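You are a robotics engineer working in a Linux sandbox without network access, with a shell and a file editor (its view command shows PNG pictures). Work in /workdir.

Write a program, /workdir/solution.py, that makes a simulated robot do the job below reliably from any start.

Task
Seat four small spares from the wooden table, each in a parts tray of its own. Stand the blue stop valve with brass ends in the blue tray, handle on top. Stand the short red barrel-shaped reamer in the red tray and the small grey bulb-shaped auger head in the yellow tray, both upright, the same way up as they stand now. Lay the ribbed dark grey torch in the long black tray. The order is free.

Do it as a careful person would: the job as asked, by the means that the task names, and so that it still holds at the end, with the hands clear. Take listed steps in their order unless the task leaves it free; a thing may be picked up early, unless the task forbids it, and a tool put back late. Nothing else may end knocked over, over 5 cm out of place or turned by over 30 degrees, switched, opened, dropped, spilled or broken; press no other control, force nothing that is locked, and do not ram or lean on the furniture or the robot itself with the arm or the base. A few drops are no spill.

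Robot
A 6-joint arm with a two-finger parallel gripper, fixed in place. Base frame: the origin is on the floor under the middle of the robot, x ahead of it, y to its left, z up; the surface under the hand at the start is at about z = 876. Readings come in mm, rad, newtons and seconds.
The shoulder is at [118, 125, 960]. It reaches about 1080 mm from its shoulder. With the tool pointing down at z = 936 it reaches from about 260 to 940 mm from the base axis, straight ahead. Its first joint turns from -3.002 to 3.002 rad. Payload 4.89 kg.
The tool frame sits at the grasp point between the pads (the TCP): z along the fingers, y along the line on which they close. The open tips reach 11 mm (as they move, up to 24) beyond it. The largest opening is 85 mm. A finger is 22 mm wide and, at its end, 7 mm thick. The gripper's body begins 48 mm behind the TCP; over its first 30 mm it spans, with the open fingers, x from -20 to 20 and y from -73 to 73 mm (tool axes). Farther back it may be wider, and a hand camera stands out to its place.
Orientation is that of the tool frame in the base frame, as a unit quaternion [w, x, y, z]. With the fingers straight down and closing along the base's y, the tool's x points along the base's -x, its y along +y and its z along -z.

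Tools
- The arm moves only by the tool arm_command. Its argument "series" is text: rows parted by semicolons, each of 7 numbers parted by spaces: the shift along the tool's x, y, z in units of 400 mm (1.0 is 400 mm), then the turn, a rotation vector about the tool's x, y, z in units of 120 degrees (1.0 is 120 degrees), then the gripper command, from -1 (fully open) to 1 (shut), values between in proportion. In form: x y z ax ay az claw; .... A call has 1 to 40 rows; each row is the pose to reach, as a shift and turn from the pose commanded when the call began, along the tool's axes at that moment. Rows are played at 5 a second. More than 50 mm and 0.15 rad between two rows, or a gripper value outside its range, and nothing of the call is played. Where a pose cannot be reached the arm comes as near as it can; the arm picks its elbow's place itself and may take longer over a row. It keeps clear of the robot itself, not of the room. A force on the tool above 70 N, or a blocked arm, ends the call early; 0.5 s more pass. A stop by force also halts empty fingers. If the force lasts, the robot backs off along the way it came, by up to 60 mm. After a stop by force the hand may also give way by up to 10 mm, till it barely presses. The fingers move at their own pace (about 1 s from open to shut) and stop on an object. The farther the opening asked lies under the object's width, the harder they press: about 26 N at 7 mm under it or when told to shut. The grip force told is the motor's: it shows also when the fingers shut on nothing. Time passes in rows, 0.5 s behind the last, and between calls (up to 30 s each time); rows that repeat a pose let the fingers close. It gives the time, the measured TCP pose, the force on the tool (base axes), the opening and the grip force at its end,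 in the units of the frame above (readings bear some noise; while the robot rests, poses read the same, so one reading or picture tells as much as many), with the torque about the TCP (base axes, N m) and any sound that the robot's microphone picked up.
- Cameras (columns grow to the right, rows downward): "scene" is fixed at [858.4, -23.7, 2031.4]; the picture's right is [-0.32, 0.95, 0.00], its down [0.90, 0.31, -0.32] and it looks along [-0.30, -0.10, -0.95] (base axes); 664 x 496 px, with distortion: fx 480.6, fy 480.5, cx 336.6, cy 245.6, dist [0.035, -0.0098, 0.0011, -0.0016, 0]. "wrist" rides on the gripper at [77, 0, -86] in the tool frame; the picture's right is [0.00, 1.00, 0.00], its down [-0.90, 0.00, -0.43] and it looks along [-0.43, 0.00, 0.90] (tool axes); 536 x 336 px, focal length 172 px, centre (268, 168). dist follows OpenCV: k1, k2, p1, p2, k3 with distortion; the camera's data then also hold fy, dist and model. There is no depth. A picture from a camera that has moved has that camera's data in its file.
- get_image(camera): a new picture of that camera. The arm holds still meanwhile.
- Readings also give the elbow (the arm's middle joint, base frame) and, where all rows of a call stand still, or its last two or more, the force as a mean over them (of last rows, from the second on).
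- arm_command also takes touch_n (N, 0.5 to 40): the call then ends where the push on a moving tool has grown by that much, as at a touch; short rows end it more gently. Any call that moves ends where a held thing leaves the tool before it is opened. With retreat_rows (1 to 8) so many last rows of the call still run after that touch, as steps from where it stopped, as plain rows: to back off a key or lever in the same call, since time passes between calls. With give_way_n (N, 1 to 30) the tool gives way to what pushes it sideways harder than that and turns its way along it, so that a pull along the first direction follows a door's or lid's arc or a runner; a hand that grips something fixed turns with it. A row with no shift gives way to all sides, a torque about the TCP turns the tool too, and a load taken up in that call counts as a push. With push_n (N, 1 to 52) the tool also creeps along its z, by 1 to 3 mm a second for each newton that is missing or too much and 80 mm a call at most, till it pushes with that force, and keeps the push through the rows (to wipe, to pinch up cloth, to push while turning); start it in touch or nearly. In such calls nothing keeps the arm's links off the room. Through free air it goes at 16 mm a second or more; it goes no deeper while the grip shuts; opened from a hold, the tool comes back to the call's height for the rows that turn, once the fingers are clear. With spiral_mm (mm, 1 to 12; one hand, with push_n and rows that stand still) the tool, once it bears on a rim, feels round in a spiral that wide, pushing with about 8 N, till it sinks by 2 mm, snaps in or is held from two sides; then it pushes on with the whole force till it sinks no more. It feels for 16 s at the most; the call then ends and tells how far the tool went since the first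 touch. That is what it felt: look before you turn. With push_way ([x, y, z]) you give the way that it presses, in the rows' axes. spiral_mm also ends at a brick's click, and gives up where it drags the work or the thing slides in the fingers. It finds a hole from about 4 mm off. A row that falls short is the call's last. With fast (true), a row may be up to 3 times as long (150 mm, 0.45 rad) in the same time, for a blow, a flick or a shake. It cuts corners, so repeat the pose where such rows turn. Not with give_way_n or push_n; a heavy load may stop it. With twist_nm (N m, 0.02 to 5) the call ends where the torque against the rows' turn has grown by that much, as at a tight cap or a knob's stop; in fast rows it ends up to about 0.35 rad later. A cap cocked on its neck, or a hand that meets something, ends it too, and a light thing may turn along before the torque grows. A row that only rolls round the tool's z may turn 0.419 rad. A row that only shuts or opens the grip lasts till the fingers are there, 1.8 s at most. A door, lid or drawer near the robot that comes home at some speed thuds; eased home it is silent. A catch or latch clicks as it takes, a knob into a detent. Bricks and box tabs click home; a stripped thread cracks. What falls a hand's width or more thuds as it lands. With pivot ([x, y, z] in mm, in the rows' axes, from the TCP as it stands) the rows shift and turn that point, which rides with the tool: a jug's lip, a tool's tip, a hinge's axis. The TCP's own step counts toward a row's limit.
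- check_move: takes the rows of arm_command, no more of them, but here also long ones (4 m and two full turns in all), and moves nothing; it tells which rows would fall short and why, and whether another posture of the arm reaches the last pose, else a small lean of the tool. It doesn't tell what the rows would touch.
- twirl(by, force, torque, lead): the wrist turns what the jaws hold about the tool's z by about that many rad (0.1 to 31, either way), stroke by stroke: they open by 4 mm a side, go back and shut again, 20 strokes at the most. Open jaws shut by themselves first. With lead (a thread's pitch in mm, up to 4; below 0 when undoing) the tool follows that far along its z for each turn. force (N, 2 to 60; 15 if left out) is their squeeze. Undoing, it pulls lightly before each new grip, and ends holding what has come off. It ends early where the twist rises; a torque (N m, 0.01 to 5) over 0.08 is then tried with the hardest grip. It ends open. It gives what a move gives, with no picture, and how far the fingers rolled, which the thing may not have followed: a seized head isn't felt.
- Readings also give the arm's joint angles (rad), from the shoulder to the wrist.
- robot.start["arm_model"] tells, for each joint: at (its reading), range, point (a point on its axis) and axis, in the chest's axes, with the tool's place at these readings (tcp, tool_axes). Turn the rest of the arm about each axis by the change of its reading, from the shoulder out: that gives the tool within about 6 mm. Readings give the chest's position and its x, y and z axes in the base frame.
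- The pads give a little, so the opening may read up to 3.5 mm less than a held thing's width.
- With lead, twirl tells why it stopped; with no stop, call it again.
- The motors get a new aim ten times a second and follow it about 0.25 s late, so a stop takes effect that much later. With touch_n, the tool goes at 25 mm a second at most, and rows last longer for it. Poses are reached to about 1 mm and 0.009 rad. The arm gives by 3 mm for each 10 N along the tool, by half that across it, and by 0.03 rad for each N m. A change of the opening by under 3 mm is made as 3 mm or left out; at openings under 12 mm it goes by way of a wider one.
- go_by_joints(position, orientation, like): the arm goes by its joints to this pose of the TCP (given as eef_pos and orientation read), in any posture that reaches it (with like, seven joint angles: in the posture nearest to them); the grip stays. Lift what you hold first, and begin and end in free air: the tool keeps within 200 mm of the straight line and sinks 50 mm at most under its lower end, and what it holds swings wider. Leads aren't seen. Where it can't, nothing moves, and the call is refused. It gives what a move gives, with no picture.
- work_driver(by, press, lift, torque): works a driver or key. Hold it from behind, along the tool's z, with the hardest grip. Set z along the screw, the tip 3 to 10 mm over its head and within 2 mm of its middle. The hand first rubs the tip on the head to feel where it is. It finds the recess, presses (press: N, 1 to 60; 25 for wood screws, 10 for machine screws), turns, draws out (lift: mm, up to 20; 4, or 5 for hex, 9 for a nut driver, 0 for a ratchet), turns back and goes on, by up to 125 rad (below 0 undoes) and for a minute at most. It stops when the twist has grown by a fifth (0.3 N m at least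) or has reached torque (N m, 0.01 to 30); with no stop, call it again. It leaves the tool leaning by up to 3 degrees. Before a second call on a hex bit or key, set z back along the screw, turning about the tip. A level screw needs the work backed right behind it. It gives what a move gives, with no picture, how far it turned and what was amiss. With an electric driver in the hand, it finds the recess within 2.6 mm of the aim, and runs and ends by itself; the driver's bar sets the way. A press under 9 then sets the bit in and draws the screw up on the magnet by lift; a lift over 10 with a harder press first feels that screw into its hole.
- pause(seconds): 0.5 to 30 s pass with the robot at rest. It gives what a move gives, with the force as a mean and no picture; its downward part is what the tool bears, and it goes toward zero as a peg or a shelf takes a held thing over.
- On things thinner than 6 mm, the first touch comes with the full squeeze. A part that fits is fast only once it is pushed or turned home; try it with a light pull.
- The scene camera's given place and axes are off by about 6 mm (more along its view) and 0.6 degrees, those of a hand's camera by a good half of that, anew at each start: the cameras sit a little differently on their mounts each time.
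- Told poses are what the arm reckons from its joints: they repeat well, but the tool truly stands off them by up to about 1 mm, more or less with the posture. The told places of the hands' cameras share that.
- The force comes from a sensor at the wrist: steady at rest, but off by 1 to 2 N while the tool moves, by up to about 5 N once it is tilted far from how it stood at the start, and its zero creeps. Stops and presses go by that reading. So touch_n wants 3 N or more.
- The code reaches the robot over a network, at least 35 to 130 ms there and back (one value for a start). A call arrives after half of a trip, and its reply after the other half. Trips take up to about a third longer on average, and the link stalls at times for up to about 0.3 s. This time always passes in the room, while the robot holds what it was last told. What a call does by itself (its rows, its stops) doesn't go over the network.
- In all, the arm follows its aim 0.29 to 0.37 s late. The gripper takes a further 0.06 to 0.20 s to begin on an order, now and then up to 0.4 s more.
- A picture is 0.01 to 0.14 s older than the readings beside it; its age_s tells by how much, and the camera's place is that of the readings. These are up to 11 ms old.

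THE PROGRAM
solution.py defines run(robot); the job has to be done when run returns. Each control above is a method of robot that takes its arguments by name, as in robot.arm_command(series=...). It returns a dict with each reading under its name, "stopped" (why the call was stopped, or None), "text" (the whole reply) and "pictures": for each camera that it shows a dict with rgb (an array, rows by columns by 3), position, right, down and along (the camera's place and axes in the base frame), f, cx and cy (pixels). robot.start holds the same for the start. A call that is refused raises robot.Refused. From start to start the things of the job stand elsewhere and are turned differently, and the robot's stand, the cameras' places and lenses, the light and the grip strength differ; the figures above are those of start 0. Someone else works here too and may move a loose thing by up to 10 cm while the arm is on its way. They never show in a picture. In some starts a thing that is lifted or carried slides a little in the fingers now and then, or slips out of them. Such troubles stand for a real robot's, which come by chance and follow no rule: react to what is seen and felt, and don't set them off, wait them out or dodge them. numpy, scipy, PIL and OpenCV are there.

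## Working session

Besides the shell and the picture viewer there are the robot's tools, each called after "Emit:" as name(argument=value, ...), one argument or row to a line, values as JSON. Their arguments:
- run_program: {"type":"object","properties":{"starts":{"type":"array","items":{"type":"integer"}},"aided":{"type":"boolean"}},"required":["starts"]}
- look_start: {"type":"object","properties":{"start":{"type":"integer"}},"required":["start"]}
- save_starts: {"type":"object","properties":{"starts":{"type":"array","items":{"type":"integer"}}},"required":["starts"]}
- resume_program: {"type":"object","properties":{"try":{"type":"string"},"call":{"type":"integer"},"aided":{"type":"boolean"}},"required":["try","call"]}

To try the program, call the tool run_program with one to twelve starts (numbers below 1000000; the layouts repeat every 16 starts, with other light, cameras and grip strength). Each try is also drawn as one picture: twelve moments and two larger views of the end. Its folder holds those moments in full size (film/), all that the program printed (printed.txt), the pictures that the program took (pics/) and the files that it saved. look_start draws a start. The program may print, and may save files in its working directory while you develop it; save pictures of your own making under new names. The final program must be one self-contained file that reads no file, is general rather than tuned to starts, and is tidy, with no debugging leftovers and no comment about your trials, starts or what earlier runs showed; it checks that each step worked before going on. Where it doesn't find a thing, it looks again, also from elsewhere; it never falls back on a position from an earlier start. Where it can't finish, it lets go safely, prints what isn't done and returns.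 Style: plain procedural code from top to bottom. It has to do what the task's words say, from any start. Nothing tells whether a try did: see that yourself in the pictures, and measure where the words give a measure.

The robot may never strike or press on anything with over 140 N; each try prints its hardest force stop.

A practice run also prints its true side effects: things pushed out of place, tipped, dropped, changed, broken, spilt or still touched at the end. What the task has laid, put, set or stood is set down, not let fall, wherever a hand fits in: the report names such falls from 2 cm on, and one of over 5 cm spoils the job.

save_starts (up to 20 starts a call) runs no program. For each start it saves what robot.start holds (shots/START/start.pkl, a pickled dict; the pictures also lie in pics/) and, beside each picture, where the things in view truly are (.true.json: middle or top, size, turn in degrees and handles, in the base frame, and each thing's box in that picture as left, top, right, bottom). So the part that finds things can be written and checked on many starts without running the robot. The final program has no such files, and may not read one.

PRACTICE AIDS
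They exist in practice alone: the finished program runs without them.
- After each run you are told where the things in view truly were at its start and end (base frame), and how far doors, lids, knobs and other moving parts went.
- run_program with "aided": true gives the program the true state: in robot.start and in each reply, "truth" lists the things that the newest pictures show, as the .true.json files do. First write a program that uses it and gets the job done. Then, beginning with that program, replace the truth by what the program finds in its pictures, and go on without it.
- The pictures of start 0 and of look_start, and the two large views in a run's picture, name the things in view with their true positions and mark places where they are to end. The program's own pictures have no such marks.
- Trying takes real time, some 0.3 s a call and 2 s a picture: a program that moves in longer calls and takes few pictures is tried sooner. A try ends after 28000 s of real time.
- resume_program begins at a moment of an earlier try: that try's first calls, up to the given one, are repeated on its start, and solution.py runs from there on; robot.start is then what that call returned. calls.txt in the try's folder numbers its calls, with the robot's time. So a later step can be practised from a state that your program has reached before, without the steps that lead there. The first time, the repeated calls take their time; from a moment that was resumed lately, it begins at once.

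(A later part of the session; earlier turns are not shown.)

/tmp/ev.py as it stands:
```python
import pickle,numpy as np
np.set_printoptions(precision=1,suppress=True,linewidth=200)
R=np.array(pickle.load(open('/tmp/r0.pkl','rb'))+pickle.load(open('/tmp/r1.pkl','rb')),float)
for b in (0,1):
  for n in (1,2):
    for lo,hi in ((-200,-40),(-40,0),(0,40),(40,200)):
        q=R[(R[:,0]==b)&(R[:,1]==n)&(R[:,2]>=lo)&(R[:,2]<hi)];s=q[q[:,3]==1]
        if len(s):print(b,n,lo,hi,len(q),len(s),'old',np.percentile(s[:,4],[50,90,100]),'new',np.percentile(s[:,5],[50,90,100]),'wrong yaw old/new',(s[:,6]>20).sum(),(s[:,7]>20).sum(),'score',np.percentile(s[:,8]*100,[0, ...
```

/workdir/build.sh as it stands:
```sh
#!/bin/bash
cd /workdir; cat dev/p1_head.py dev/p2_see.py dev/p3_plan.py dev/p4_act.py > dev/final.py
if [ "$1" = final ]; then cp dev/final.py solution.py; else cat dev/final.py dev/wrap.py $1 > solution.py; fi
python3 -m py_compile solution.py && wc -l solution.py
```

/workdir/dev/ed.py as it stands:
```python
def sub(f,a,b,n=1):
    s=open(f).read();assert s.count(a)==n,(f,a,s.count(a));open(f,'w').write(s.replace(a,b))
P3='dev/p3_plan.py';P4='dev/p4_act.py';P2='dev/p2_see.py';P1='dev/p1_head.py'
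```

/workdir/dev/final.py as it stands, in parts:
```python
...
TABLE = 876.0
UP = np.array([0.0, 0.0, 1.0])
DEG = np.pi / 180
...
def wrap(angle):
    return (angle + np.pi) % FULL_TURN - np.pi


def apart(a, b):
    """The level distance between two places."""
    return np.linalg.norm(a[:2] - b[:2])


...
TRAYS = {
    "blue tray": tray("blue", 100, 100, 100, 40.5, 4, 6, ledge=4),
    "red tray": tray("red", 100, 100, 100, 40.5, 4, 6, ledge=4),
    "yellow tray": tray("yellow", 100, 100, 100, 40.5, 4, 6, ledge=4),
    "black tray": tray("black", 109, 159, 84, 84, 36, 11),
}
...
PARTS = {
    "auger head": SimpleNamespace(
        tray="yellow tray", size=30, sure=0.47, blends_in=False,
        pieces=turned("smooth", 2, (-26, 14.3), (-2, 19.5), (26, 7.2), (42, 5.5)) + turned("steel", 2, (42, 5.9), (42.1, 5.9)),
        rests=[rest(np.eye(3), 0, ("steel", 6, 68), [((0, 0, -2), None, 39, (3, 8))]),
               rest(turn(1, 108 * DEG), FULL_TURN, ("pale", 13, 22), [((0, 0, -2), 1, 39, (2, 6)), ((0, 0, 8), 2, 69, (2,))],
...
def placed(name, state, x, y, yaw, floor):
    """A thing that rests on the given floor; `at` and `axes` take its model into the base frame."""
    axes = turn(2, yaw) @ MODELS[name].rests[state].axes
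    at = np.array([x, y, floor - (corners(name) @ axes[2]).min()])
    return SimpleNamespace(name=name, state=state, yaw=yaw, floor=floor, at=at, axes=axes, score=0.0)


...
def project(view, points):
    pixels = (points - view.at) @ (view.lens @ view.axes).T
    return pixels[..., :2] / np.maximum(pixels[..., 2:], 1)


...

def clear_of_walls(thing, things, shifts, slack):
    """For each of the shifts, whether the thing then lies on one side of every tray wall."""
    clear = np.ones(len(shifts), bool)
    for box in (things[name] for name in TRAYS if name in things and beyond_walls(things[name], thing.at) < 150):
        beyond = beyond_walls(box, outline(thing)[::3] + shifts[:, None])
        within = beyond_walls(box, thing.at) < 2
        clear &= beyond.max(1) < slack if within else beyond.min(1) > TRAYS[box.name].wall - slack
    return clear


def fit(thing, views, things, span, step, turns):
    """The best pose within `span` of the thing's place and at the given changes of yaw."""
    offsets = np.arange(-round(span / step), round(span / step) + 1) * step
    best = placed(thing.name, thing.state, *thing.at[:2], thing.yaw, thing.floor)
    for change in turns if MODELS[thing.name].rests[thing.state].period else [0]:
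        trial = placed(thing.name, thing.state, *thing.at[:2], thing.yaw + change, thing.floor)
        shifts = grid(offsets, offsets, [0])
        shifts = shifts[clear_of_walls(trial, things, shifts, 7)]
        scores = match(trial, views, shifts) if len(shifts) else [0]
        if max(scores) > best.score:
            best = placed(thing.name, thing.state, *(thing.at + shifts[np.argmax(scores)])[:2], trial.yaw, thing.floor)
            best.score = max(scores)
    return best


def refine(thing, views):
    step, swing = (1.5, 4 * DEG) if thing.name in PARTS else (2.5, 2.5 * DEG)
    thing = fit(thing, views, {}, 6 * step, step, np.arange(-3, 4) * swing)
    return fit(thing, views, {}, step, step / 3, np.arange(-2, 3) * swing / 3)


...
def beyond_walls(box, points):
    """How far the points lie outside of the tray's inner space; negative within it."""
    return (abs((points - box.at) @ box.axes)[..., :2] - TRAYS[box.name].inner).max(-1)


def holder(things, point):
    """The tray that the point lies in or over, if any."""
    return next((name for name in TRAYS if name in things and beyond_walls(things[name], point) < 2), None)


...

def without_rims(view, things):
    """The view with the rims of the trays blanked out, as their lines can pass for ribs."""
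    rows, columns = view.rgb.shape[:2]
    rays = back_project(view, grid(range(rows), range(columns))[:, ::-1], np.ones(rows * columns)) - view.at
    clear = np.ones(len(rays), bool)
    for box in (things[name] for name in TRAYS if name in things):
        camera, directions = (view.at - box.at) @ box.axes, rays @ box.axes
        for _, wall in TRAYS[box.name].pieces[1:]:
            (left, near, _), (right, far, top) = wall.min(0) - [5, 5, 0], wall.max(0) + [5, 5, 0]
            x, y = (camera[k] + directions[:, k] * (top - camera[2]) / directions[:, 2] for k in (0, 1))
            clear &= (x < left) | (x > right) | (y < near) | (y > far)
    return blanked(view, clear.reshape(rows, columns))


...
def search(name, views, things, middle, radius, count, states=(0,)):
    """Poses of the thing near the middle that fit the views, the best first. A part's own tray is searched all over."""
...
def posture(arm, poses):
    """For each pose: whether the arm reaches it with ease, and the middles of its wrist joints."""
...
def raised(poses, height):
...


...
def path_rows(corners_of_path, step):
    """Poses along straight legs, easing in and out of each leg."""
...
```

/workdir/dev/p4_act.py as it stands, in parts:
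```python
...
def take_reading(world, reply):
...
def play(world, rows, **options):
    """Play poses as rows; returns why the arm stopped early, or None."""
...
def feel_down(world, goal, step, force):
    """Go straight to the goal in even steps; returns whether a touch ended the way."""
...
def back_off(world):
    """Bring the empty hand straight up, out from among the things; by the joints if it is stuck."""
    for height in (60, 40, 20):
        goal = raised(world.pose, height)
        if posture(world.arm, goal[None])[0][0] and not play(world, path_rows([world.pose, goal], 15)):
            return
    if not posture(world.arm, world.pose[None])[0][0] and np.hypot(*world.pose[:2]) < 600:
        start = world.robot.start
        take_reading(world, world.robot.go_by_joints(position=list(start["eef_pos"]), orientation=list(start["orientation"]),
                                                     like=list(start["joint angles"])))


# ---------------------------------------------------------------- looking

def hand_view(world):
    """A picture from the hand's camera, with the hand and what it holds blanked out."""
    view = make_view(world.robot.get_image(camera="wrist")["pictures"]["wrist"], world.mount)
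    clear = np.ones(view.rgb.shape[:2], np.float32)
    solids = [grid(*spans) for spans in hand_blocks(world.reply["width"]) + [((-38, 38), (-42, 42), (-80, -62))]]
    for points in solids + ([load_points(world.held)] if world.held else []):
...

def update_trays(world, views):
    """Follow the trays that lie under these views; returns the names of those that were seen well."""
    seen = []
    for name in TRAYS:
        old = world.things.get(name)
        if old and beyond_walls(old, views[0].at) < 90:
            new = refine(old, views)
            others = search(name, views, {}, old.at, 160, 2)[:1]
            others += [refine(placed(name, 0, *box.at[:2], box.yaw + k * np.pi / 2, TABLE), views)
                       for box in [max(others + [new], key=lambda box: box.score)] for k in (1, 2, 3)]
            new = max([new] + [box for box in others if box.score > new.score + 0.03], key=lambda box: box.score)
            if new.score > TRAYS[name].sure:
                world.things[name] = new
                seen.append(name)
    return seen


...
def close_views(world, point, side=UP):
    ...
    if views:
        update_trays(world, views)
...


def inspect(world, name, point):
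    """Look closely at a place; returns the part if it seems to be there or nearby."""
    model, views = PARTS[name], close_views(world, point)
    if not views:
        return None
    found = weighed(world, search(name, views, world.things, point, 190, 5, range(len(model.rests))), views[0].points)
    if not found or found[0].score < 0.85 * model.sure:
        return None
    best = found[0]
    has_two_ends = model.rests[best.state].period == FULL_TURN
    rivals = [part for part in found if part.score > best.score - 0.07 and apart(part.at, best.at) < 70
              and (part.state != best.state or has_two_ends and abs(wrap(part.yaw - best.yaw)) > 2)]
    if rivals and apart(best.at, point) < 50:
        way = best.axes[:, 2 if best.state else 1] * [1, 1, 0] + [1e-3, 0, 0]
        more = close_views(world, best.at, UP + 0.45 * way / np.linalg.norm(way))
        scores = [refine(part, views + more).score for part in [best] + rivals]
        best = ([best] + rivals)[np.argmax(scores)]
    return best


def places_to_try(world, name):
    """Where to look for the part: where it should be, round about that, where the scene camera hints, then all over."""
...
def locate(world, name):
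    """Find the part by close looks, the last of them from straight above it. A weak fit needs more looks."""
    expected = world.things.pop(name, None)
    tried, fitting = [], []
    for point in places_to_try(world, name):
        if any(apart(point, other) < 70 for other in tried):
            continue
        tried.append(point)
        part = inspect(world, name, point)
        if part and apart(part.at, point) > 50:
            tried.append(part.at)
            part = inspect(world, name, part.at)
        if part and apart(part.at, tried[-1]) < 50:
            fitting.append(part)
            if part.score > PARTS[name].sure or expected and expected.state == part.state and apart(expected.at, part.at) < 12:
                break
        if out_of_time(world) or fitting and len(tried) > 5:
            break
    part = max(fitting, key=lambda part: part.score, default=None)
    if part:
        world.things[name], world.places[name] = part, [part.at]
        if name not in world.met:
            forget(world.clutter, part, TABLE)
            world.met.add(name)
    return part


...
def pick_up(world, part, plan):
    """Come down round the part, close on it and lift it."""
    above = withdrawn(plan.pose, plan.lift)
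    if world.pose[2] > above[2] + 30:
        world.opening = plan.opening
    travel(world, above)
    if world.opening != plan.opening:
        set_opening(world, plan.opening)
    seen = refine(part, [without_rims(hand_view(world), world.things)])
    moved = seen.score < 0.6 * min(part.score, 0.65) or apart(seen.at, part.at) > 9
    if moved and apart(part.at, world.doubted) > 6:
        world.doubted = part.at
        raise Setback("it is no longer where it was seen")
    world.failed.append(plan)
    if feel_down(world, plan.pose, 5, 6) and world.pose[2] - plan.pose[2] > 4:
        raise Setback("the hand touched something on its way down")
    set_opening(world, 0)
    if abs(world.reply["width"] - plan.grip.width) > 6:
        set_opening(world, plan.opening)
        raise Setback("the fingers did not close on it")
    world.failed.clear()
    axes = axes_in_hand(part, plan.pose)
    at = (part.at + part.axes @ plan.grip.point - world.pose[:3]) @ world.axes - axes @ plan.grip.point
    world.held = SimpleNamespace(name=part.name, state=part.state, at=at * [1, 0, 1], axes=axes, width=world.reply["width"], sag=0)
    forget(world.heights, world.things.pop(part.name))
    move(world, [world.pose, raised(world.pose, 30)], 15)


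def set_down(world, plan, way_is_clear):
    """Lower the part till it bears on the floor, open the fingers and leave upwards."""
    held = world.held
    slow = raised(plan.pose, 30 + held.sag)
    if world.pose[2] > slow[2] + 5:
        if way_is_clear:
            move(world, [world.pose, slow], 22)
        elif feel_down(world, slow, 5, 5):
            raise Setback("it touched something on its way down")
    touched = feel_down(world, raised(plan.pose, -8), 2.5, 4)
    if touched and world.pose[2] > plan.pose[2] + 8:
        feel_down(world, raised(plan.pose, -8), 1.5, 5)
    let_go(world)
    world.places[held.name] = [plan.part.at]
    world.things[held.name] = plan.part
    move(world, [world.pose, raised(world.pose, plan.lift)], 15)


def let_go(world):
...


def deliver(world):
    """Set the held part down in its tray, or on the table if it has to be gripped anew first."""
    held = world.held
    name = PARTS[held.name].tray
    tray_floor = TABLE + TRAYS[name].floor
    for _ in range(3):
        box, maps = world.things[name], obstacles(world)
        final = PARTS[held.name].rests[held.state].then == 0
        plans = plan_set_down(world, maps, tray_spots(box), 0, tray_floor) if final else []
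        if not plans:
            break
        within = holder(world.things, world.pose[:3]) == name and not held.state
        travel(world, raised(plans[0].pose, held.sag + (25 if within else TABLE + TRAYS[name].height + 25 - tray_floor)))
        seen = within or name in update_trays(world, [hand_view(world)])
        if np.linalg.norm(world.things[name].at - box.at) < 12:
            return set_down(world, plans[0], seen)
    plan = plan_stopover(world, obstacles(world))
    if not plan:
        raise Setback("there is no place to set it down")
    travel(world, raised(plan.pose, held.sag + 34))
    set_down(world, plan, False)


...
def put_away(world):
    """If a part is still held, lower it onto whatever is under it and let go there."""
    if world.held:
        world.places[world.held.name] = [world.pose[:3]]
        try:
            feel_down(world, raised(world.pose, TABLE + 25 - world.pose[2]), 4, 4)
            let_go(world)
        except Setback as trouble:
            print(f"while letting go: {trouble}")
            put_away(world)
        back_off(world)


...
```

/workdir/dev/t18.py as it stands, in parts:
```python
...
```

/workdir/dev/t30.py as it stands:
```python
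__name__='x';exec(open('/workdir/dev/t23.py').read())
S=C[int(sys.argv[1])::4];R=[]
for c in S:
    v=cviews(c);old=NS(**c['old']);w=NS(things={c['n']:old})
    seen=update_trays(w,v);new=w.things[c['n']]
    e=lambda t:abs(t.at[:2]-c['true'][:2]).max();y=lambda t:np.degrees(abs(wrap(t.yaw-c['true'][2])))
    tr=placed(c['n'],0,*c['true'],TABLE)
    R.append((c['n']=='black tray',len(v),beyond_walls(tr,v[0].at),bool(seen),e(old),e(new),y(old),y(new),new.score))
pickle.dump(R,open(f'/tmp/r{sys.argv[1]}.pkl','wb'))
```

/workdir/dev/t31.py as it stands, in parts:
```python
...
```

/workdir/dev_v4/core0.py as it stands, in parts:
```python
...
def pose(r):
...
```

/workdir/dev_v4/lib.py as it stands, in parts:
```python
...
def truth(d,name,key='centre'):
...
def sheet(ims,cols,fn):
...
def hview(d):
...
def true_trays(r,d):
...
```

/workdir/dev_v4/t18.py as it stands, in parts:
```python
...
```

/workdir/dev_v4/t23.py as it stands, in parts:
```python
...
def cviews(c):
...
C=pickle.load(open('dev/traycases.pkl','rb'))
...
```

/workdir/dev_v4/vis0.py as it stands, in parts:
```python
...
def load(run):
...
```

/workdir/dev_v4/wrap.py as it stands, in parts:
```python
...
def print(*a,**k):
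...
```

View /workdir/dev/o.png

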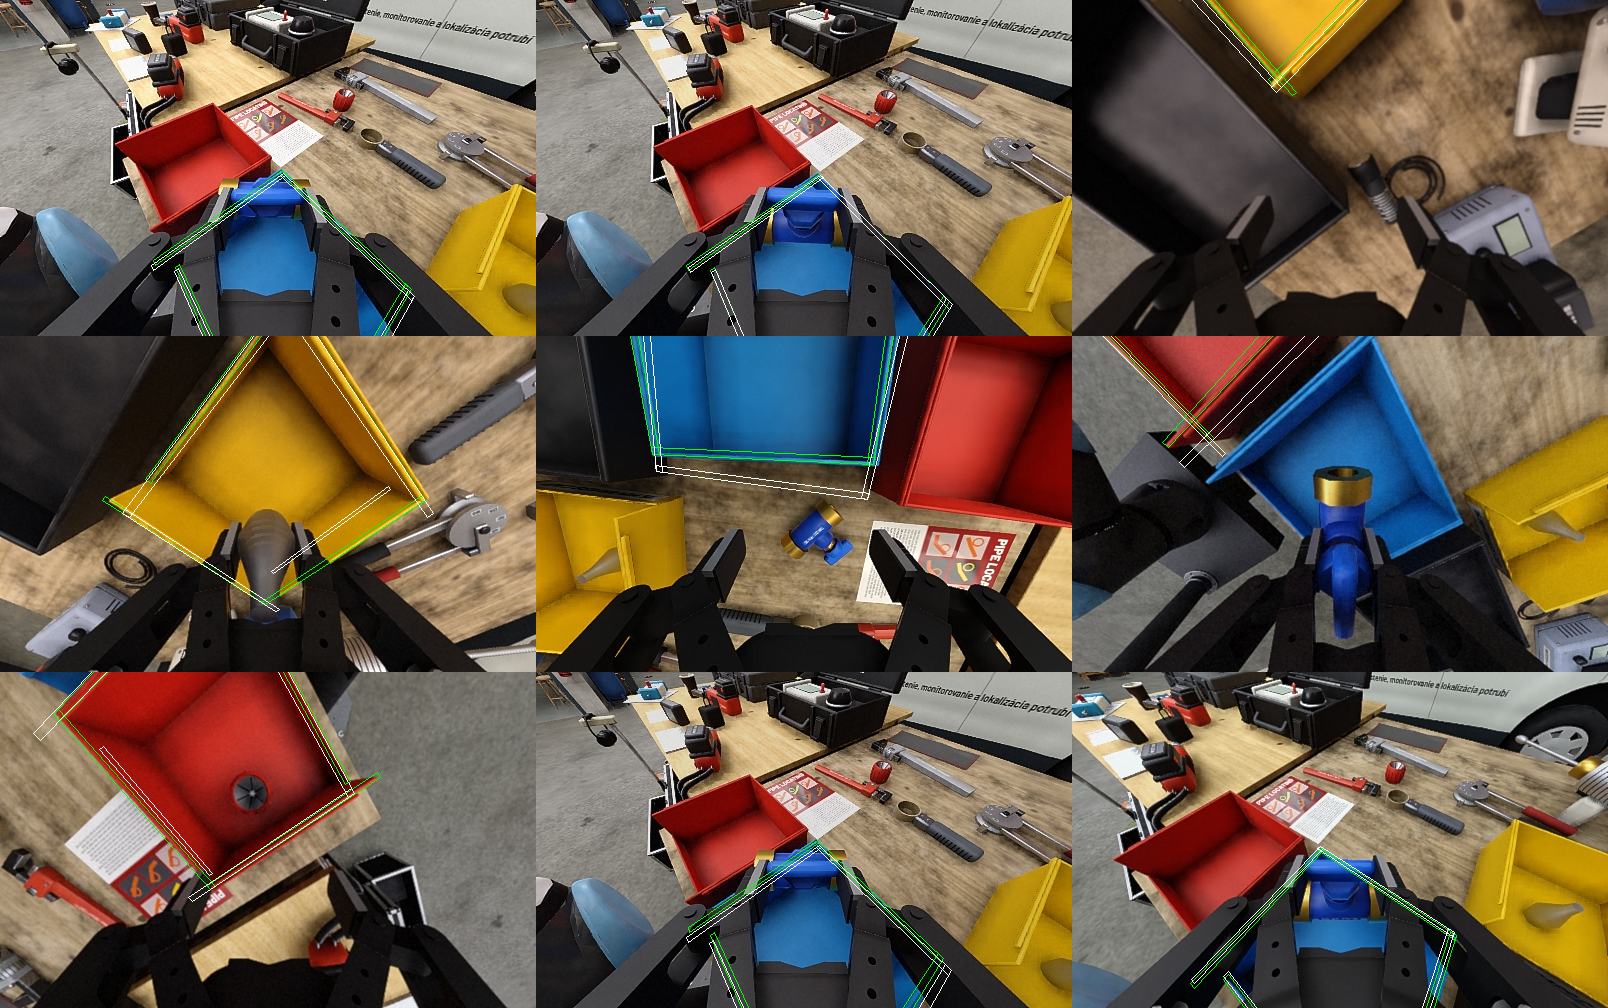

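```bash
cd /workdir; python3 - <<'E'
exec(open('dev/ed.py').read())
sub(P4,'''            new = refine(old, views)
            others = search(name, views, {}, old.at, 160, 2)[:1]
            others += [refine(placed(name, 0, *box.at[:2], box.yaw + k * np.pi / 2, TABLE), views)
                       for box in [max(others + [new], key=lambda box: box.score)] for k in (1, 2, 3)]
            new = max([new] + [box for box in others if box.score > new.score + 0.03], key=lambda box: box.score)
''','''            new, *others = (refine(fit(old, views, {}, 40, 4, np.array([-4, 0, 4]) * DEG + k * np.pi / 2), views) for k in range(4))
            new = max([new] + [box for box in others if box.score > new.score + 0.03], key=lambda box: box.score)
            if new.score < TRAYS[name].sure:
                others = [box for box in search(name, views, {}, old.at, 160, 2) if box.score > new.score + 0.1]
                new = others[0] if others else new
''')
E
./build.sh >/dev/null; time (python3 dev/t30.py 0 & python3 dev/t30.py 1; wait); python3 /tmp/ev.py
```

```text
0 1 -200 -40 18 14 old [ 2.9  8.6 30.8] new [2.7 4.8 4.9] wrong yaw old/new 2 0 score [53.5 65.5]
0 1 -40 0 9 9 old [ 5.8 14.  14.4] new [2.7 3.9 4.1] wrong yaw old/new 4 0 score [57.1 68.6]
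0 2 -200 -40 51 51 old [ 4.6 15.3 32. ] new [ 2.6  4.4 10.1] wrong yaw old/new 11 0 score [57.  69.9]
0 2 -40 0 14 12 old [ 3.3 14.2 15.7] new [ 1.7  4.3 36.1] wrong yaw old/new 0 1 score [52.9 60.3]
0 2 0 40 10 9 old [ 4.3 15.9 24.2] new [1.6 4.  4.2] wrong yaw old/new 0 1 score [50.4 69. ]
0 2 40 200 19 10 old [3.8 4.9 7.5] new [1.  1.9 2.2] wrong yaw old/new 2 0 score [48.  75.3]
1 1 -200 -40 7 3 old [4.6 4.7 4.7] new [7.4 8.3 8.5] wrong yaw old/new 1 1 score [49.9 49.9]
1 2 -200 -40 15 15 old [2.7 4.5 6.8] new [4.  8.  8.1] wrong yaw old/new 1 1 score [49.7 57.5]
real	1m10.607s
user	2m16.778s
sys	0m0.661s
```

```bash
cd /workdir; cat > dev/t32.py <<'E'
__name__='x';exec(open('/workdir/dev/t23.py').read())
S=C[int(sys.argv[1])::2];R=[]
for c in S:
    if c['n']=='black tray':continue
    v=cviews(c);old=NS(**c['old']);tr=placed(c['n'],0,*c['true'],TABLE)
    o=[refine(old,v)]+[refine(fit(old, v, {}, 40, 4, np.array([-4, 0, 4]) * DEG + k * np.pi / 2), v) for k in range(4)]
    e=lambda t:abs(t.at[:2]-c['true'][:2]).max();y=lambda t:np.degrees(abs(wrap(t.yaw-c['true'][2])))
    R.append((c['r'],c['ds'][-1]['n'],len(v),beyond_walls(tr,v[0].at),e(old),y(old),[(t.score,e(t),y(t),apart(t.at,old.at)) for t in o]))
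pickle.dump(R,open(f'/tmp/q{sys.argv[1]}.pkl','wb'))
E
time (python3 dev/t32.py 0 & python3 dev/t32.py 1; wait); cat > /tmp/ev2.py <<'E'
import pickle,numpy as np
np.set_printoptions(precision=2,suppress=True,linewidth=200)
R=pickle.load(open('/tmp/q0.pkl','rb'))+pickle.load(open('/tmp/q1.pkl','rb'))
for sure in (.48,.52,.55):
  for m in (.02,.04,.06,.08):
    E=[]
    for r in R:
        o=np.array(r[6]);k=np.argmax(o[:,0]-m*(np.arange(5)>0))
        E.append((o[k,1],o[k,2],1) if o[k,0]>sure else (r[4],r[5],0))
    E=np.array(E);s=E[E[:,2]==1];print(sure,m,len(E),len(s),'>8:',(s[:,0]>8).sum(),'>15',(s[:,0]>15).sum(),'yaw',(s[:,1]>20).sum(),'all>15',(E[:,0]>15).sum())
for r in R:
    o=np.array(r[6]);k=np.argmax(o[:,0]-.04*(np.arange(5)>0))
    if o[k,0]>.48 and o[k,1]>8:print(r[:3],np.array(r[3:6]),o[:,0],o[:,1])
E
python3 /tmp/ev2.py
```

```text
0.48 0.02 253 215 >8: 2 >15 1 yaw 7 all>15 4
0.48 0.04 253 215 >8: 1 >15 0 yaw 5 all>15 3
0.48 0.06 253 214 >8: 3 >15 2 yaw 6 all>15 5
0.48 0.08 253 214 >8: 5 >15 3 yaw 7 all>15 6
0.52 0.02 253 210 >8: 2 >15 1 yaw 6 all>15 4
0.52 0.04 253 209 >8: 1 >15 0 yaw 4 all>15 3
0.52 0.06 253 209 >8: 3 >15 2 yaw 6 all>15 5
0.52 0.08 253 208 >8: 5 >15 3 yaw 7 all>15 6
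0.55 0.02 253 199 >8: 2 >15 1 yaw 3 all>15 6
0.55 0.04 253 199 >8: 1 >15 0 yaw 2 all>15 5
0.55 0.06 253 199 >8: 3 >15 2 yaw 4 all>15 7
0.55 0.08 253 197 >8: 5 >15 3 yaw 5 all>15 9
('015_start21', 46, 2) [-72.3    5.15  90.  ] [0.51 0.54 0.72 0.52 0.69] [14.74 15.57 10.07 16.4  25.43]
real	2m23.228s
user	4m38.485s
sys	0m0.714s
```

```bash
cd /workdir; python3 - <<'E'
exec(open('dev/ed.py').read())
sub(P4,'''            new, *others = (refine(fit(old, views, {}, 40, 4, np.array([-4, 0, 4]) * DEG + k * np.pi / 2), views) for k in range(4))
            new = max([new] + [box for box in others if box.score > new.score + 0.03], key=lambda box: box.score)
            if new.score < TRAYS[name].sure:
                others = [box for box in search(name, views, {}, old.at, 160, 2) if box.score > new.score + 0.1]
                new = others[0] if others else new
''','''            turns = (np.array([-4, 0, 4]) * DEG + quarter * np.pi / 2 for quarter in range(4))
            new = best_of(refine(old, views), [refine(fit(old, views, {}, 40, 4, turn), views) for turn in turns], 0.04)
            if new.score < TRAYS[name].sure:
                new = best_of(new, search(name, views, {}, old.at, 160, 2), 0.1)
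'''.replace('4, turn), views) for turn in turns','4, some), views) for some in turns'))
sub(P4,'''def update_trays(world, views):''','''def best_of(favourite, others, lead):
    """The favourite, unless others fit better by the given lead; then the best of those."""
    return max([favourite] + [thing for thing in others if thing.score > favourite.score + lead], key=lambda thing: thing.score)


def update_trays(world, views):''')
sub(P2,'''def without_rims(view, things):''','''def vantage(things, point):
    """The place to look down on for seeing the point: the point, but in a tray well away from the walls."""
    name = holder(things, point)
    if not name:
        return point
    box, limits = things[name], np.r_[TRAYS[name].inner - 80, np.inf]
    return box.at + box.axes @ np.clip((point - box.at) @ box.axes, -limits, limits)


def without_rims(view, things):''')
sub(P4,'''    if rivals and apart(best.at, point) < 50:
        way = best.axes[:, 2 if best.state else 1] * [1, 1, 0] + [1e-3, 0, 0]
        more = close_views(world, best.at, UP + 0.45 * way / np.linalg.norm(way))
''','''    spot = vantage(world.things, best.at)
    if rivals and apart(spot, point) < 50:
        way = best.axes[:, 2 if best.state else 1] * [1, 1, 0] + [1e-3, 0, 0]
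        way *= -1 if way @ (spot - best.at) < -10 else 1
        more = close_views(world, best.at, UP + 0.45 * way / np.linalg.norm(way))
''')
sub(P4,'''    for point in places_to_try(world, name):
        if any(apart(point, other) < 70 for other in tried):
            continue
        tried.append(point)
        part = inspect(world, name, point)
        if part and apart(part.at, point) > 50:
            tried.append(part.at)
            part = inspect(world, name, part.at)
        if part and apart(part.at, tried[-1]) < 50:
''','''    for place in places_to_try(world, name):
        point = vantage(world.things, place)
        if any(apart(point, other) < 70 for other in tried):
            continue
        tried.append(point)
        part = inspect(world, name, point)
        if part and apart(vantage(world.things, part.at), point) > 50:
            tried.append(vantage(world.things, part.at))
            part = inspect(world, name, tried[-1])
        if part and apart(vantage(world.things, part.at), tried[-1]) < 50:
''')
E
./build.sh >/dev/null; python3 dev/t18.py; grep -n "refine(" dev/p*.py
```

```text
136 tray [420.7 111.5 876. ] cam [ 485.8  108.4 1143.1] [ 481.7   63.9 1143.6]
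  y 30 ['0.49', '0.51']  y 33 ['0.53', '0.55']  y 36 ['0.46', '0.50']  y 39 ['0.46', '0.50']  y 42 ['0.55', '0.57']  y 45 ['0.45', '0.52']
[(1, array([446.7,  42.5, 905.5]), np.float64(0.59)), (1, array([497.2,  48. , 905.5]), np.float64(0.51)), (1, array([582.8, 209.3, 901.5]), np.float64(0.5)), (2, array([445.7,  45.5, 905.1]), np.float64(0.4)), (2, array([491.2, 229.7, 901.1]), np.float64(0.34))]
156 tray [419.9 113.1 876. ] cam [ 353.3   12.5 1139.1] [ 395.3   14.1 1138.9]
  y 30 ['0.29', '0.24']  y 33 ['0.32', '0.30']  y 36 ['0.37', '0.31']  y 39 ['0.41', '0.35']  y 42 ['0.43', '0.41']  y 45 ['0.45', '0.46']
[(1, array([447.4,  45.1, 905.5]), np.float64(0.56)), (1, array([446.9,  45.6, 905.5]), np.float64(0.54)), (2, array([541. , 137.3, 901.1]), np.float64(0.4)), (2, array([368.3,  53.3, 905.1]), np.float64(0.38)), (2, array([368.4,  53.6, 905.1]), np.float64(0.38))]
176 tray [419. 114. 876.] cam [ 426.7   35.7 1143.7] [ 470.    41.  1143.6]
  y 30 ['0.64', '0.61']  y 33 ['0.63', '0.68']  y 36 ['0.67', '0.65']  y 39 ['0.67', '0.72']  y 42 ['0.77', '0.73']  y 45 ['0.64', '0.68']
[(1, array([445.5,  42.5, 905.5]), np.float64(0.9)), (1, array([445.5,  43. , 905.5]), np.float64(0.84)), (1, array([375.7,  44.8, 905.5]), np.float64(0.46)), (2, array([381.2,  39.3, 905.1]), np.float64(0.38)), (2, array([443.5,  43.5, 905.1]), np.float64(0.36))]
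188 tray [417.4 106.5 876. ] cam [ 425.3   27.1 1144.5] [ 468.8   30.9 1143. ]
  y 30 ['0.65', '0.62']  y 33 ['0.61', '0.68']  y 36 ['0.72', '0.68']  y 39 ['0.65', '0.69']  y 42 ['0.57', '0.60']  y 45 ['0.58', '0.55']
[(1, array([445.4,  37. , 905.5]), np.float64(0.81)), (1, array([444.9,  37. , 905.5]), np.float64(0.76)), (1, array([351.2,  39.5, 905.5]), np.float64(0.58)), (2, array([375.7,  37.5, 905.1]), np.float64(0.37)), (2, array([375.2, 123.2, 905.1]), np.float64(0.32))]
dev/p2_see.py:251:def refine(thing, views):
dev/p2_see.py:333:    found = [refine(*item) for item in sorted(rough, key=lambda item: -item[0].score)[:3] if item[0].score > 0.25]
dev/p4_act.py:228:            new = best_of(refine(old, views), [refine(fit(old, views, {}, 40, 4, some), views) for some in turns], 0.04)
dev/p4_act.py:279:        scores = [refine(part, views + more).score for part in [best] + rivals]
dev/p4_act.py:332:    seen = refine(part, [without_rims(hand_view(world), world.things)])
```

View /workdir/dev/o.png

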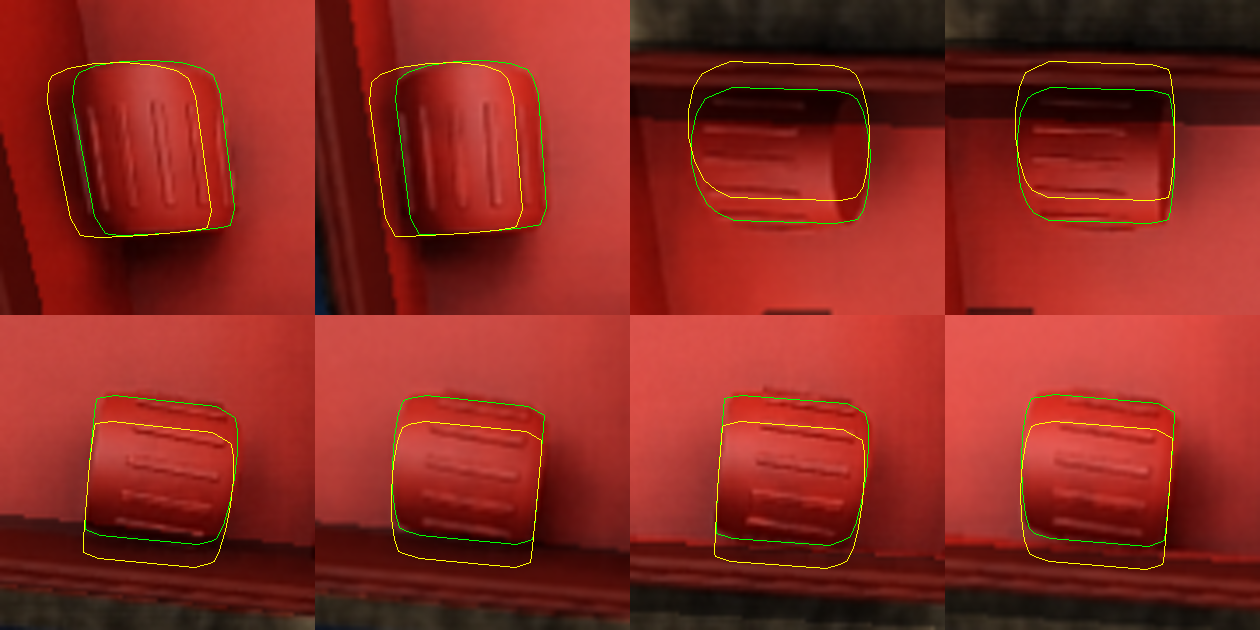

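```bash
cd /workdir; python3 - <<'E'
exec(open('dev/ed.py').read())
sub(P2,'''def clear_of_walls(thing, things, shifts, slack):
    """For each of the shifts, whether the thing then lies on one side of every tray wall."""
    clear = np.ones(len(shifts), bool)
''','''def clear_of_walls(thing, things, shifts):
    """For each of the shifts, whether the thing then lies on one side of every tray wall."""
    clear, slack = np.ones(len(shifts), bool), 5
''')
sub(P2,"clear_of_walls(trial, things, shifts, 7)","clear_of_walls(trial, things, shifts)")
sub(P2,'''def refine(thing, views):''','''def refine(thing, views, things):''')
sub(P2,"fit(thing, views, {}, 6 * step","fit(thing, views, things, 6 * step")
sub(P2,"fit(thing, views, {}, step, step / 3","fit(thing, views, things, step, step / 3")
sub(P2,'''    found = [refine(*item) for item in sorted(rough, key=lambda item: -item[0].score)[:3] if item[0].score > 0.25]
    return [thing for thing in found if clear_of_walls(thing, things, np.zeros((1, 3)), 10)[0]]
''','''    rough.sort(key=lambda item: -item[0].score)
    return [refine(thing, chosen, things) for thing, chosen in rough[:3] if thing.score > 0.25]
''')
sub(P4,'''            turns = (np.array([-4, 0, 4]) * DEG + quarter * np.pi / 2 for quarter in range(4))
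            new = best_of(refine(old, views), [refine(fit(old, views, {}, 40, 4, some), views) for some in turns], 0.04)
''','''            others = [fit(old, views, {}, 40, 4, (quarter + np.array([-4, 0, 4])) * DEG) for quarter in (0, 90, 180, 270)]
            new = best_of(refine(old, views, {}), [refine(box, views, {}) for box in others], 0.04)
''')
sub(P4,"refine(part, views + more).score","refine(part, views + more, world.things).score")
sub(P4,"refine(part, [without_rims(hand_view(world), world.things)])","refine(part, [without_rims(hand_view(world), world.things)], world.things)")
sub(P4,'''    world.held = SimpleNamespace(name=part.name, state=part.state, at=at * [1, 0, 1], axes=axes, width=world.reply["width"], sag=0)
''','''    world.held = SimpleNamespace(name=part.name, state=part.state, at=at * [1, 0, 1], axes=axes, width=world.reply["width"],
                                 sag=0, bumped=False)
''')
sub(P4,'''        elif feel_down(world, slow, 5, 5):
''','''        elif feel_down(world, slow, 5, 5):
            held.bumped = True
''')
sub(P4,"final = PARTS[held.name].rests[held.state].then == 0\n","final = PARTS[held.name].rests[held.state].then == 0 and not held.bumped\n")
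sub(P4,'''    for height in (60, 40, 20):
        goal = raised(world.pose, height)
        if posture(world.arm, goal[None])[0][0] and not play(world, path_rows([world.pose, goal], 15)):
            return
    if not posture(world.arm, world.pose[None])[0][0] and np.hypot(*world.pose[:2]) < 600:
        start = world.robot.start
        take_reading(world, world.robot.go_by_joints(position=list(start["eef_pos"]), orientation=list(start["orientation"]),
                                                     like=list(start["joint angles"])))
''','''    start = world.robot.start
    try:
        for height in (60, 40, 20):
            goal = raised(world.pose, height)
            if posture(world.arm, goal[None])[0][0] and not play(world, path_rows([world.pose, goal], 15)):
                return
        if not posture(world.arm, world.pose[None])[0][0] and np.hypot(*world.pose[:2]) < 600:
            take_reading(world, world.robot.go_by_joints(position=list(start["eef_pos"]), orientation=list(start["orientation"]),
                                                         like=list(start["joint angles"])))
    except world.robot.Refused as trouble:
        print(f"while backing off: {trouble}")
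''')
sub(P4,'''    if world.held:
        world.places[world.held.name] = [world.pose[:3]]
        try:
            feel_down(world, raised(world.pose, TABLE + 25 - world.pose[2]), 4, 4)
            let_go(world)
        except Setback as trouble:
            print(f"while letting go: {trouble}")
            put_away(world)
        back_off(world)
''','''    for _ in range(3):
        if not world.held:
            return
        world.places[world.held.name] = [world.pose[:3]]
        try:
            feel_down(world, raised(world.pose, TABLE + 25 - world.pose[2]), 4, 4)
            let_go(world)
        except (Setback, world.robot.Refused) as trouble:
            print(f"while letting go: {trouble}")
        if not world.held:
            back_off(world)
''')
E
./build.sh >/dev/null; cat dev/t9.py | head -30; sed -i 's/refine(\([a-z]*\), *\([a-z]*\))/refine(\1,\2,{})/' dev/t31.py; cat > dev/t12b.py <<'E'
import re
src=open('/workdir/dev/t12.py').read()
__name__='__main__'
exec(src)
E
time python3 dev/t12.py all '016_*' 2>&1 | tail -60
```

```text
from lib import *
import glob,time,os
from multiprocessing import Pool
cv2.setNumThreads(1)
def pairs(runs):
    o=[]
    for r in runs:
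        D,_=load(r);ns=sorted(D);seen=set()
        for n in ns:
            d=D[n]
            if d['who'].startswith('hand_view<look') and 'survey' not in d['who'] and n+2 in D and D[n+2]['who']==d['who'] and abs(np.linalg.norm(d['pose'][:3]-D[n+2]['pose'][:3])-43)<3:
                for name in PARTS:
                    t=truth(d,name)
                    if t and np.linalg.norm((np.array(t['centre'])-d['pic']['position'])[:2])<120:
                        k=(name,tuple(t['centre']),tuple(np.round(np.array(d['pic']['position'])/40)))
                        if k not in seen and true_state(name,t) is not None: seen.add(k);o.append((r,n,name))
    return o
def one(c):
    r,n,name=c;D,_=load(r);d=D[n];t=truth(d,name);vs=[hview(d),hview(D[n+2])];T=true_trays(r,d);st=true_state(name,t)
    t0=time.time();vs=[without_rims(v,T) for v in vs];mid=np.r_[(vs[0].at+vs[1].at)[:2]/2,896]
    f=search(name,vs,T,mid,190,5,range(len(PARTS[name].rests)))
    e=lambda p:np.linalg.norm((p.at-t['centre'])[:2])
    good=[p for p in f if p.state==st and e(p)<14];wrong=[p for p in f if p.state!=st and e(p)<40];false=[p for p in f if e(p)>=40]
    g=lambda l:l[0].score if l else 0
    return (name,st,holder(T,np.array(t['centre'])) or 'table',r[4:],n,g(good),g(wrong),g(false),e(good[0]) if good else -1,time.time()-t0,false[0] if false else None)
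if __name__=='__main__':
    runs=sorted(os.path.basename(x) for p in sys.argv[2:] for x in glob.glob('/workdir/runs/'+p))
    C=[c for c in pairs(runs) if sys.argv[1]=='all' or c[2][:5] in sys.argv[1]]
    R=Pool(2).map(one,C,1);K={}
    for x in R:K.setdefault(x[:3],[]).append(x)
Still running in the background as job /tmp/bash_jobs.1000/828349613bbe (pid 14270).
```

```bash
tail -n +31 /tmp/bash_jobs.1000/828349613bbe/stdout; cat /tmp/bash_jobs.1000/828349613bbe/stderr
```

```text
181
auger head 0 table 19 true 0.66-0.74-0.75 other 0.00 false 0.38 margin 0.34 err 5.6 t 2.6
auger head 0 yellow tray 8 true 0.55-0.59-0.61 other 0.27 false 0.31 margin 0.24 err 4.8 t 2.4
auger head 1 table 19 true 0.53-0.68-0.76 other 0.48 false 0.36 margin 0.16 err 10.9 t 2.7
auger head 1 yellow tray 6 true 0.51-0.57-0.63 other 0.41 false 0.33 margin 0.21 err 10.2 t 2.9
reamer 0 red tray 12 true 0.60-0.64-0.69 other 0.30 false 0.48 margin 0.14 err 5.8 t 8.8
reamer 0 table 23 true 0.00-0.90-0.97 other 0.67 false 0.60 margin -0.53 err 3.2 t 3.0
      016_start26 120 [0.0, 0.0, 0.25] (1, array([804.5,  77.8, 901.5]))
      016_start26 136 [0.0, 0.0, 0.26] (1, array([805.2,  78.3, 901.5]))
      016_start27 142 [0.93, 0.6, 0.6] (1, array([760.9, 200.6, 901.5]))
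      016_start32 67 [0.0, 0.0, 0.19] (1, array([803.5,  66.3, 901.5]))
      016_start37 174 [0.0, 0.5, 0.23] (1, array([444.3, 283.7, 901.5]))
      016_start9 265 [0.0, 0.53, 0.32] (1, array([795.1,  80.5, 901.5]))
reamer 1 red tray 15 true 0.00-0.61-0.78 other 0.48 false 0.57 margin -0.41 err 5.0 t 8.5
      016_start27 160 [0.0, 0.38, 0.41] (1, array([585.6, 245.7, 901.5]))
      016_start32 122 [0.0, 0.0, 0.32] (1, array([623.2, 105.3, 901.5]))
      016_start32 140 [0.0, 0.0, 0.41] (1, array([473.7,  77.8, 905.5]))
      016_start32 156 [0.61, 0.0, 0.55] (1, array([355.4, 181.7, 905.5]))
      016_start32 176 [0.78, 0.0, 0.57] (1, array([353. ,  41.9, 905.5]))
      016_start32 192 [0.52, 0.38, 0.55] (1, array([355. ,  47. , 905.5]))
reamer 1 table 4 true 0.70-0.89-1.04 other 0.59 false 0.51 margin 0.18 err 4.5 t 2.5
reamer 2 table 2 true 0.64-0.68-0.72 other 0.65 false 0.28 margin -0.01 err 1.1 t 2.8
      016_start9 228 [0.64, 0.65, 0.28] (1, array([796.4,  78. , 901.5]))
torch 0 black tray 19 true 0.42-0.50-0.61 other 0.00 false 0.56 margin -0.06 err 9.6 t 3.5
      016_start22 235 [0.5, 0.0, 0.45] (0, array([ 386.8, -576.2,  931.5]))
      016_start22 239 [0.5, 0.0, 0.56] (0, array([ 385.7, -576.8,  931.5]))
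      016_start22 247 [0.51, 0.0, 0.49] (0, array([ 387.2, -578.2,  931.5]))
torch 0 table 12 true 0.82-0.86-0.91 other 0.00 false 0.58 margin 0.29 err 3.7 t 2.9
      016_start22 217 [0.85, 0.0, 0.55] (0, array([ 747.6, -548.4,  895.5]))
      016_start26 186 [0.88, 0.0, 0.58] (0, array([ 749.1, -544. ,  895.5]))
      016_start27 225 [0.91, 0.0, 0.58] (0, array([ 745.6, -546. ,  895.5]))
      016_start27 243 [0.89, 0.0, 0.58] (0, array([ 559.3, -692. ,  895.5]))
      016_start32 213 [0.9, 0.0, 0.56] (0, array([ 748.5, -544.8,  895.5]))
      016_start37 194 [0.84, 0.0, 0.51] (0, array([ 746.4, -496.6,  895.5]))
      016_start39 171 [0.82, 0.0, 0.53] (0, array([ 745.3, -499.7,  895.5]))
      016_start9 297 [0.84, 0.0, 0.54] (0, array([ 748.7, -545.6,  895.5]))
valve 0 blue tray 14 true 0.00-0.56-0.64 other 0.53 false 0.25 margin 0.00 err 3.4 t 14.8
      016_start32 140 [0, 0, 0] None
valve 0 table 13 true 0.67-0.72-0.84 other 0.59 false 0.37 margin 0.12 err 4.3 t 8.6
valve 2 blue tray 2 true 0.60-0.60-0.61 other 0.54 false 0.24 margin 0.07 err 11.0 t 16.2
valve 2 table 13 true 0.00-0.78-0.82 other 0.72 false 0.25 margin -0.66 err 13.9 t 12.1
      016_start39 109 [0.0, 0.66, 0.0] None
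      016_start39 113 [0.55, 0.65, 0.0] None

real	10m3.600s
user	19m25.583s
sys	0m5.330s
```

```bash
cd /workdir; cat > dev/t33.py <<'E'
exec(open('/workdir/dev/lib.py').read())
ims=[]
for a in sys.argv[1:]:
    r,n,name,*pt=a.split(':');n=int(n);D,P=load('016_start'+r);d=D[n];v=hview(d);t=truth(d,name);print(a,t['centre'],t['tilt'],d['who'])
    T=true_trays('016_start'+r,d);v2=without_rims(v,T)
    im=np.uint8(v.rgb*(0.6+0.4*v2.maps['seen'][...,None]))
    cv2.circle(im,tuple(np.int32(project(v,np.array(t['centre'],float))).tolist()),35,(0,255,0),1)
    if pt: cv2.circle(im,tuple(np.int32(project(v,np.array(eval(pt[0]),float))).tolist()),35,(255,0,255),1)
    ims.append(im)
sheet(ims,3,'dev/o.png')
E
python3 dev/t33.py 26:120:reamer 37:174:reamer 9:265:reamer 27:160:reamer 32:122:reamer 32:192:reamer:355,47,905 22:239:torch:386,-577,931 22:217:torch:747,-548,895 39:109:valve
```

```text
26:120:reamer [863.0, 54.0, 901.0] 0 hand_view<look<close_views<inspect
37:174:reamer [591.0, 144.0, 901.0] 0 hand_view<look<close_views<inspect
9:265:reamer [645.0, 99.0, 901.0] 0 hand_view<look<close_views<inspect
27:160:reamer [449.0, 145.0, 907.0] 90 hand_view<look<close_views<inspect
32:122:reamer [484.0, 81.0, 907.0] 90 hand_view<look<close_views<inspect
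32:192:reamer:355,47,905 [445.0, 42.0, 907.0] 90 hand_view<look<close_views<inspect
22:239:torch:386,-577,931 [445.0, -566.0, 931.0] 90 hand_view<look<close_views<inspect
22:217:torch:747,-548,895 [713.0, -588.0, 895.0] 4 hand_view<look<close_views<inspect
39:109:valve [633.0, -68.0, 897.0] 98 hand_view<look<close_views<inspect
```

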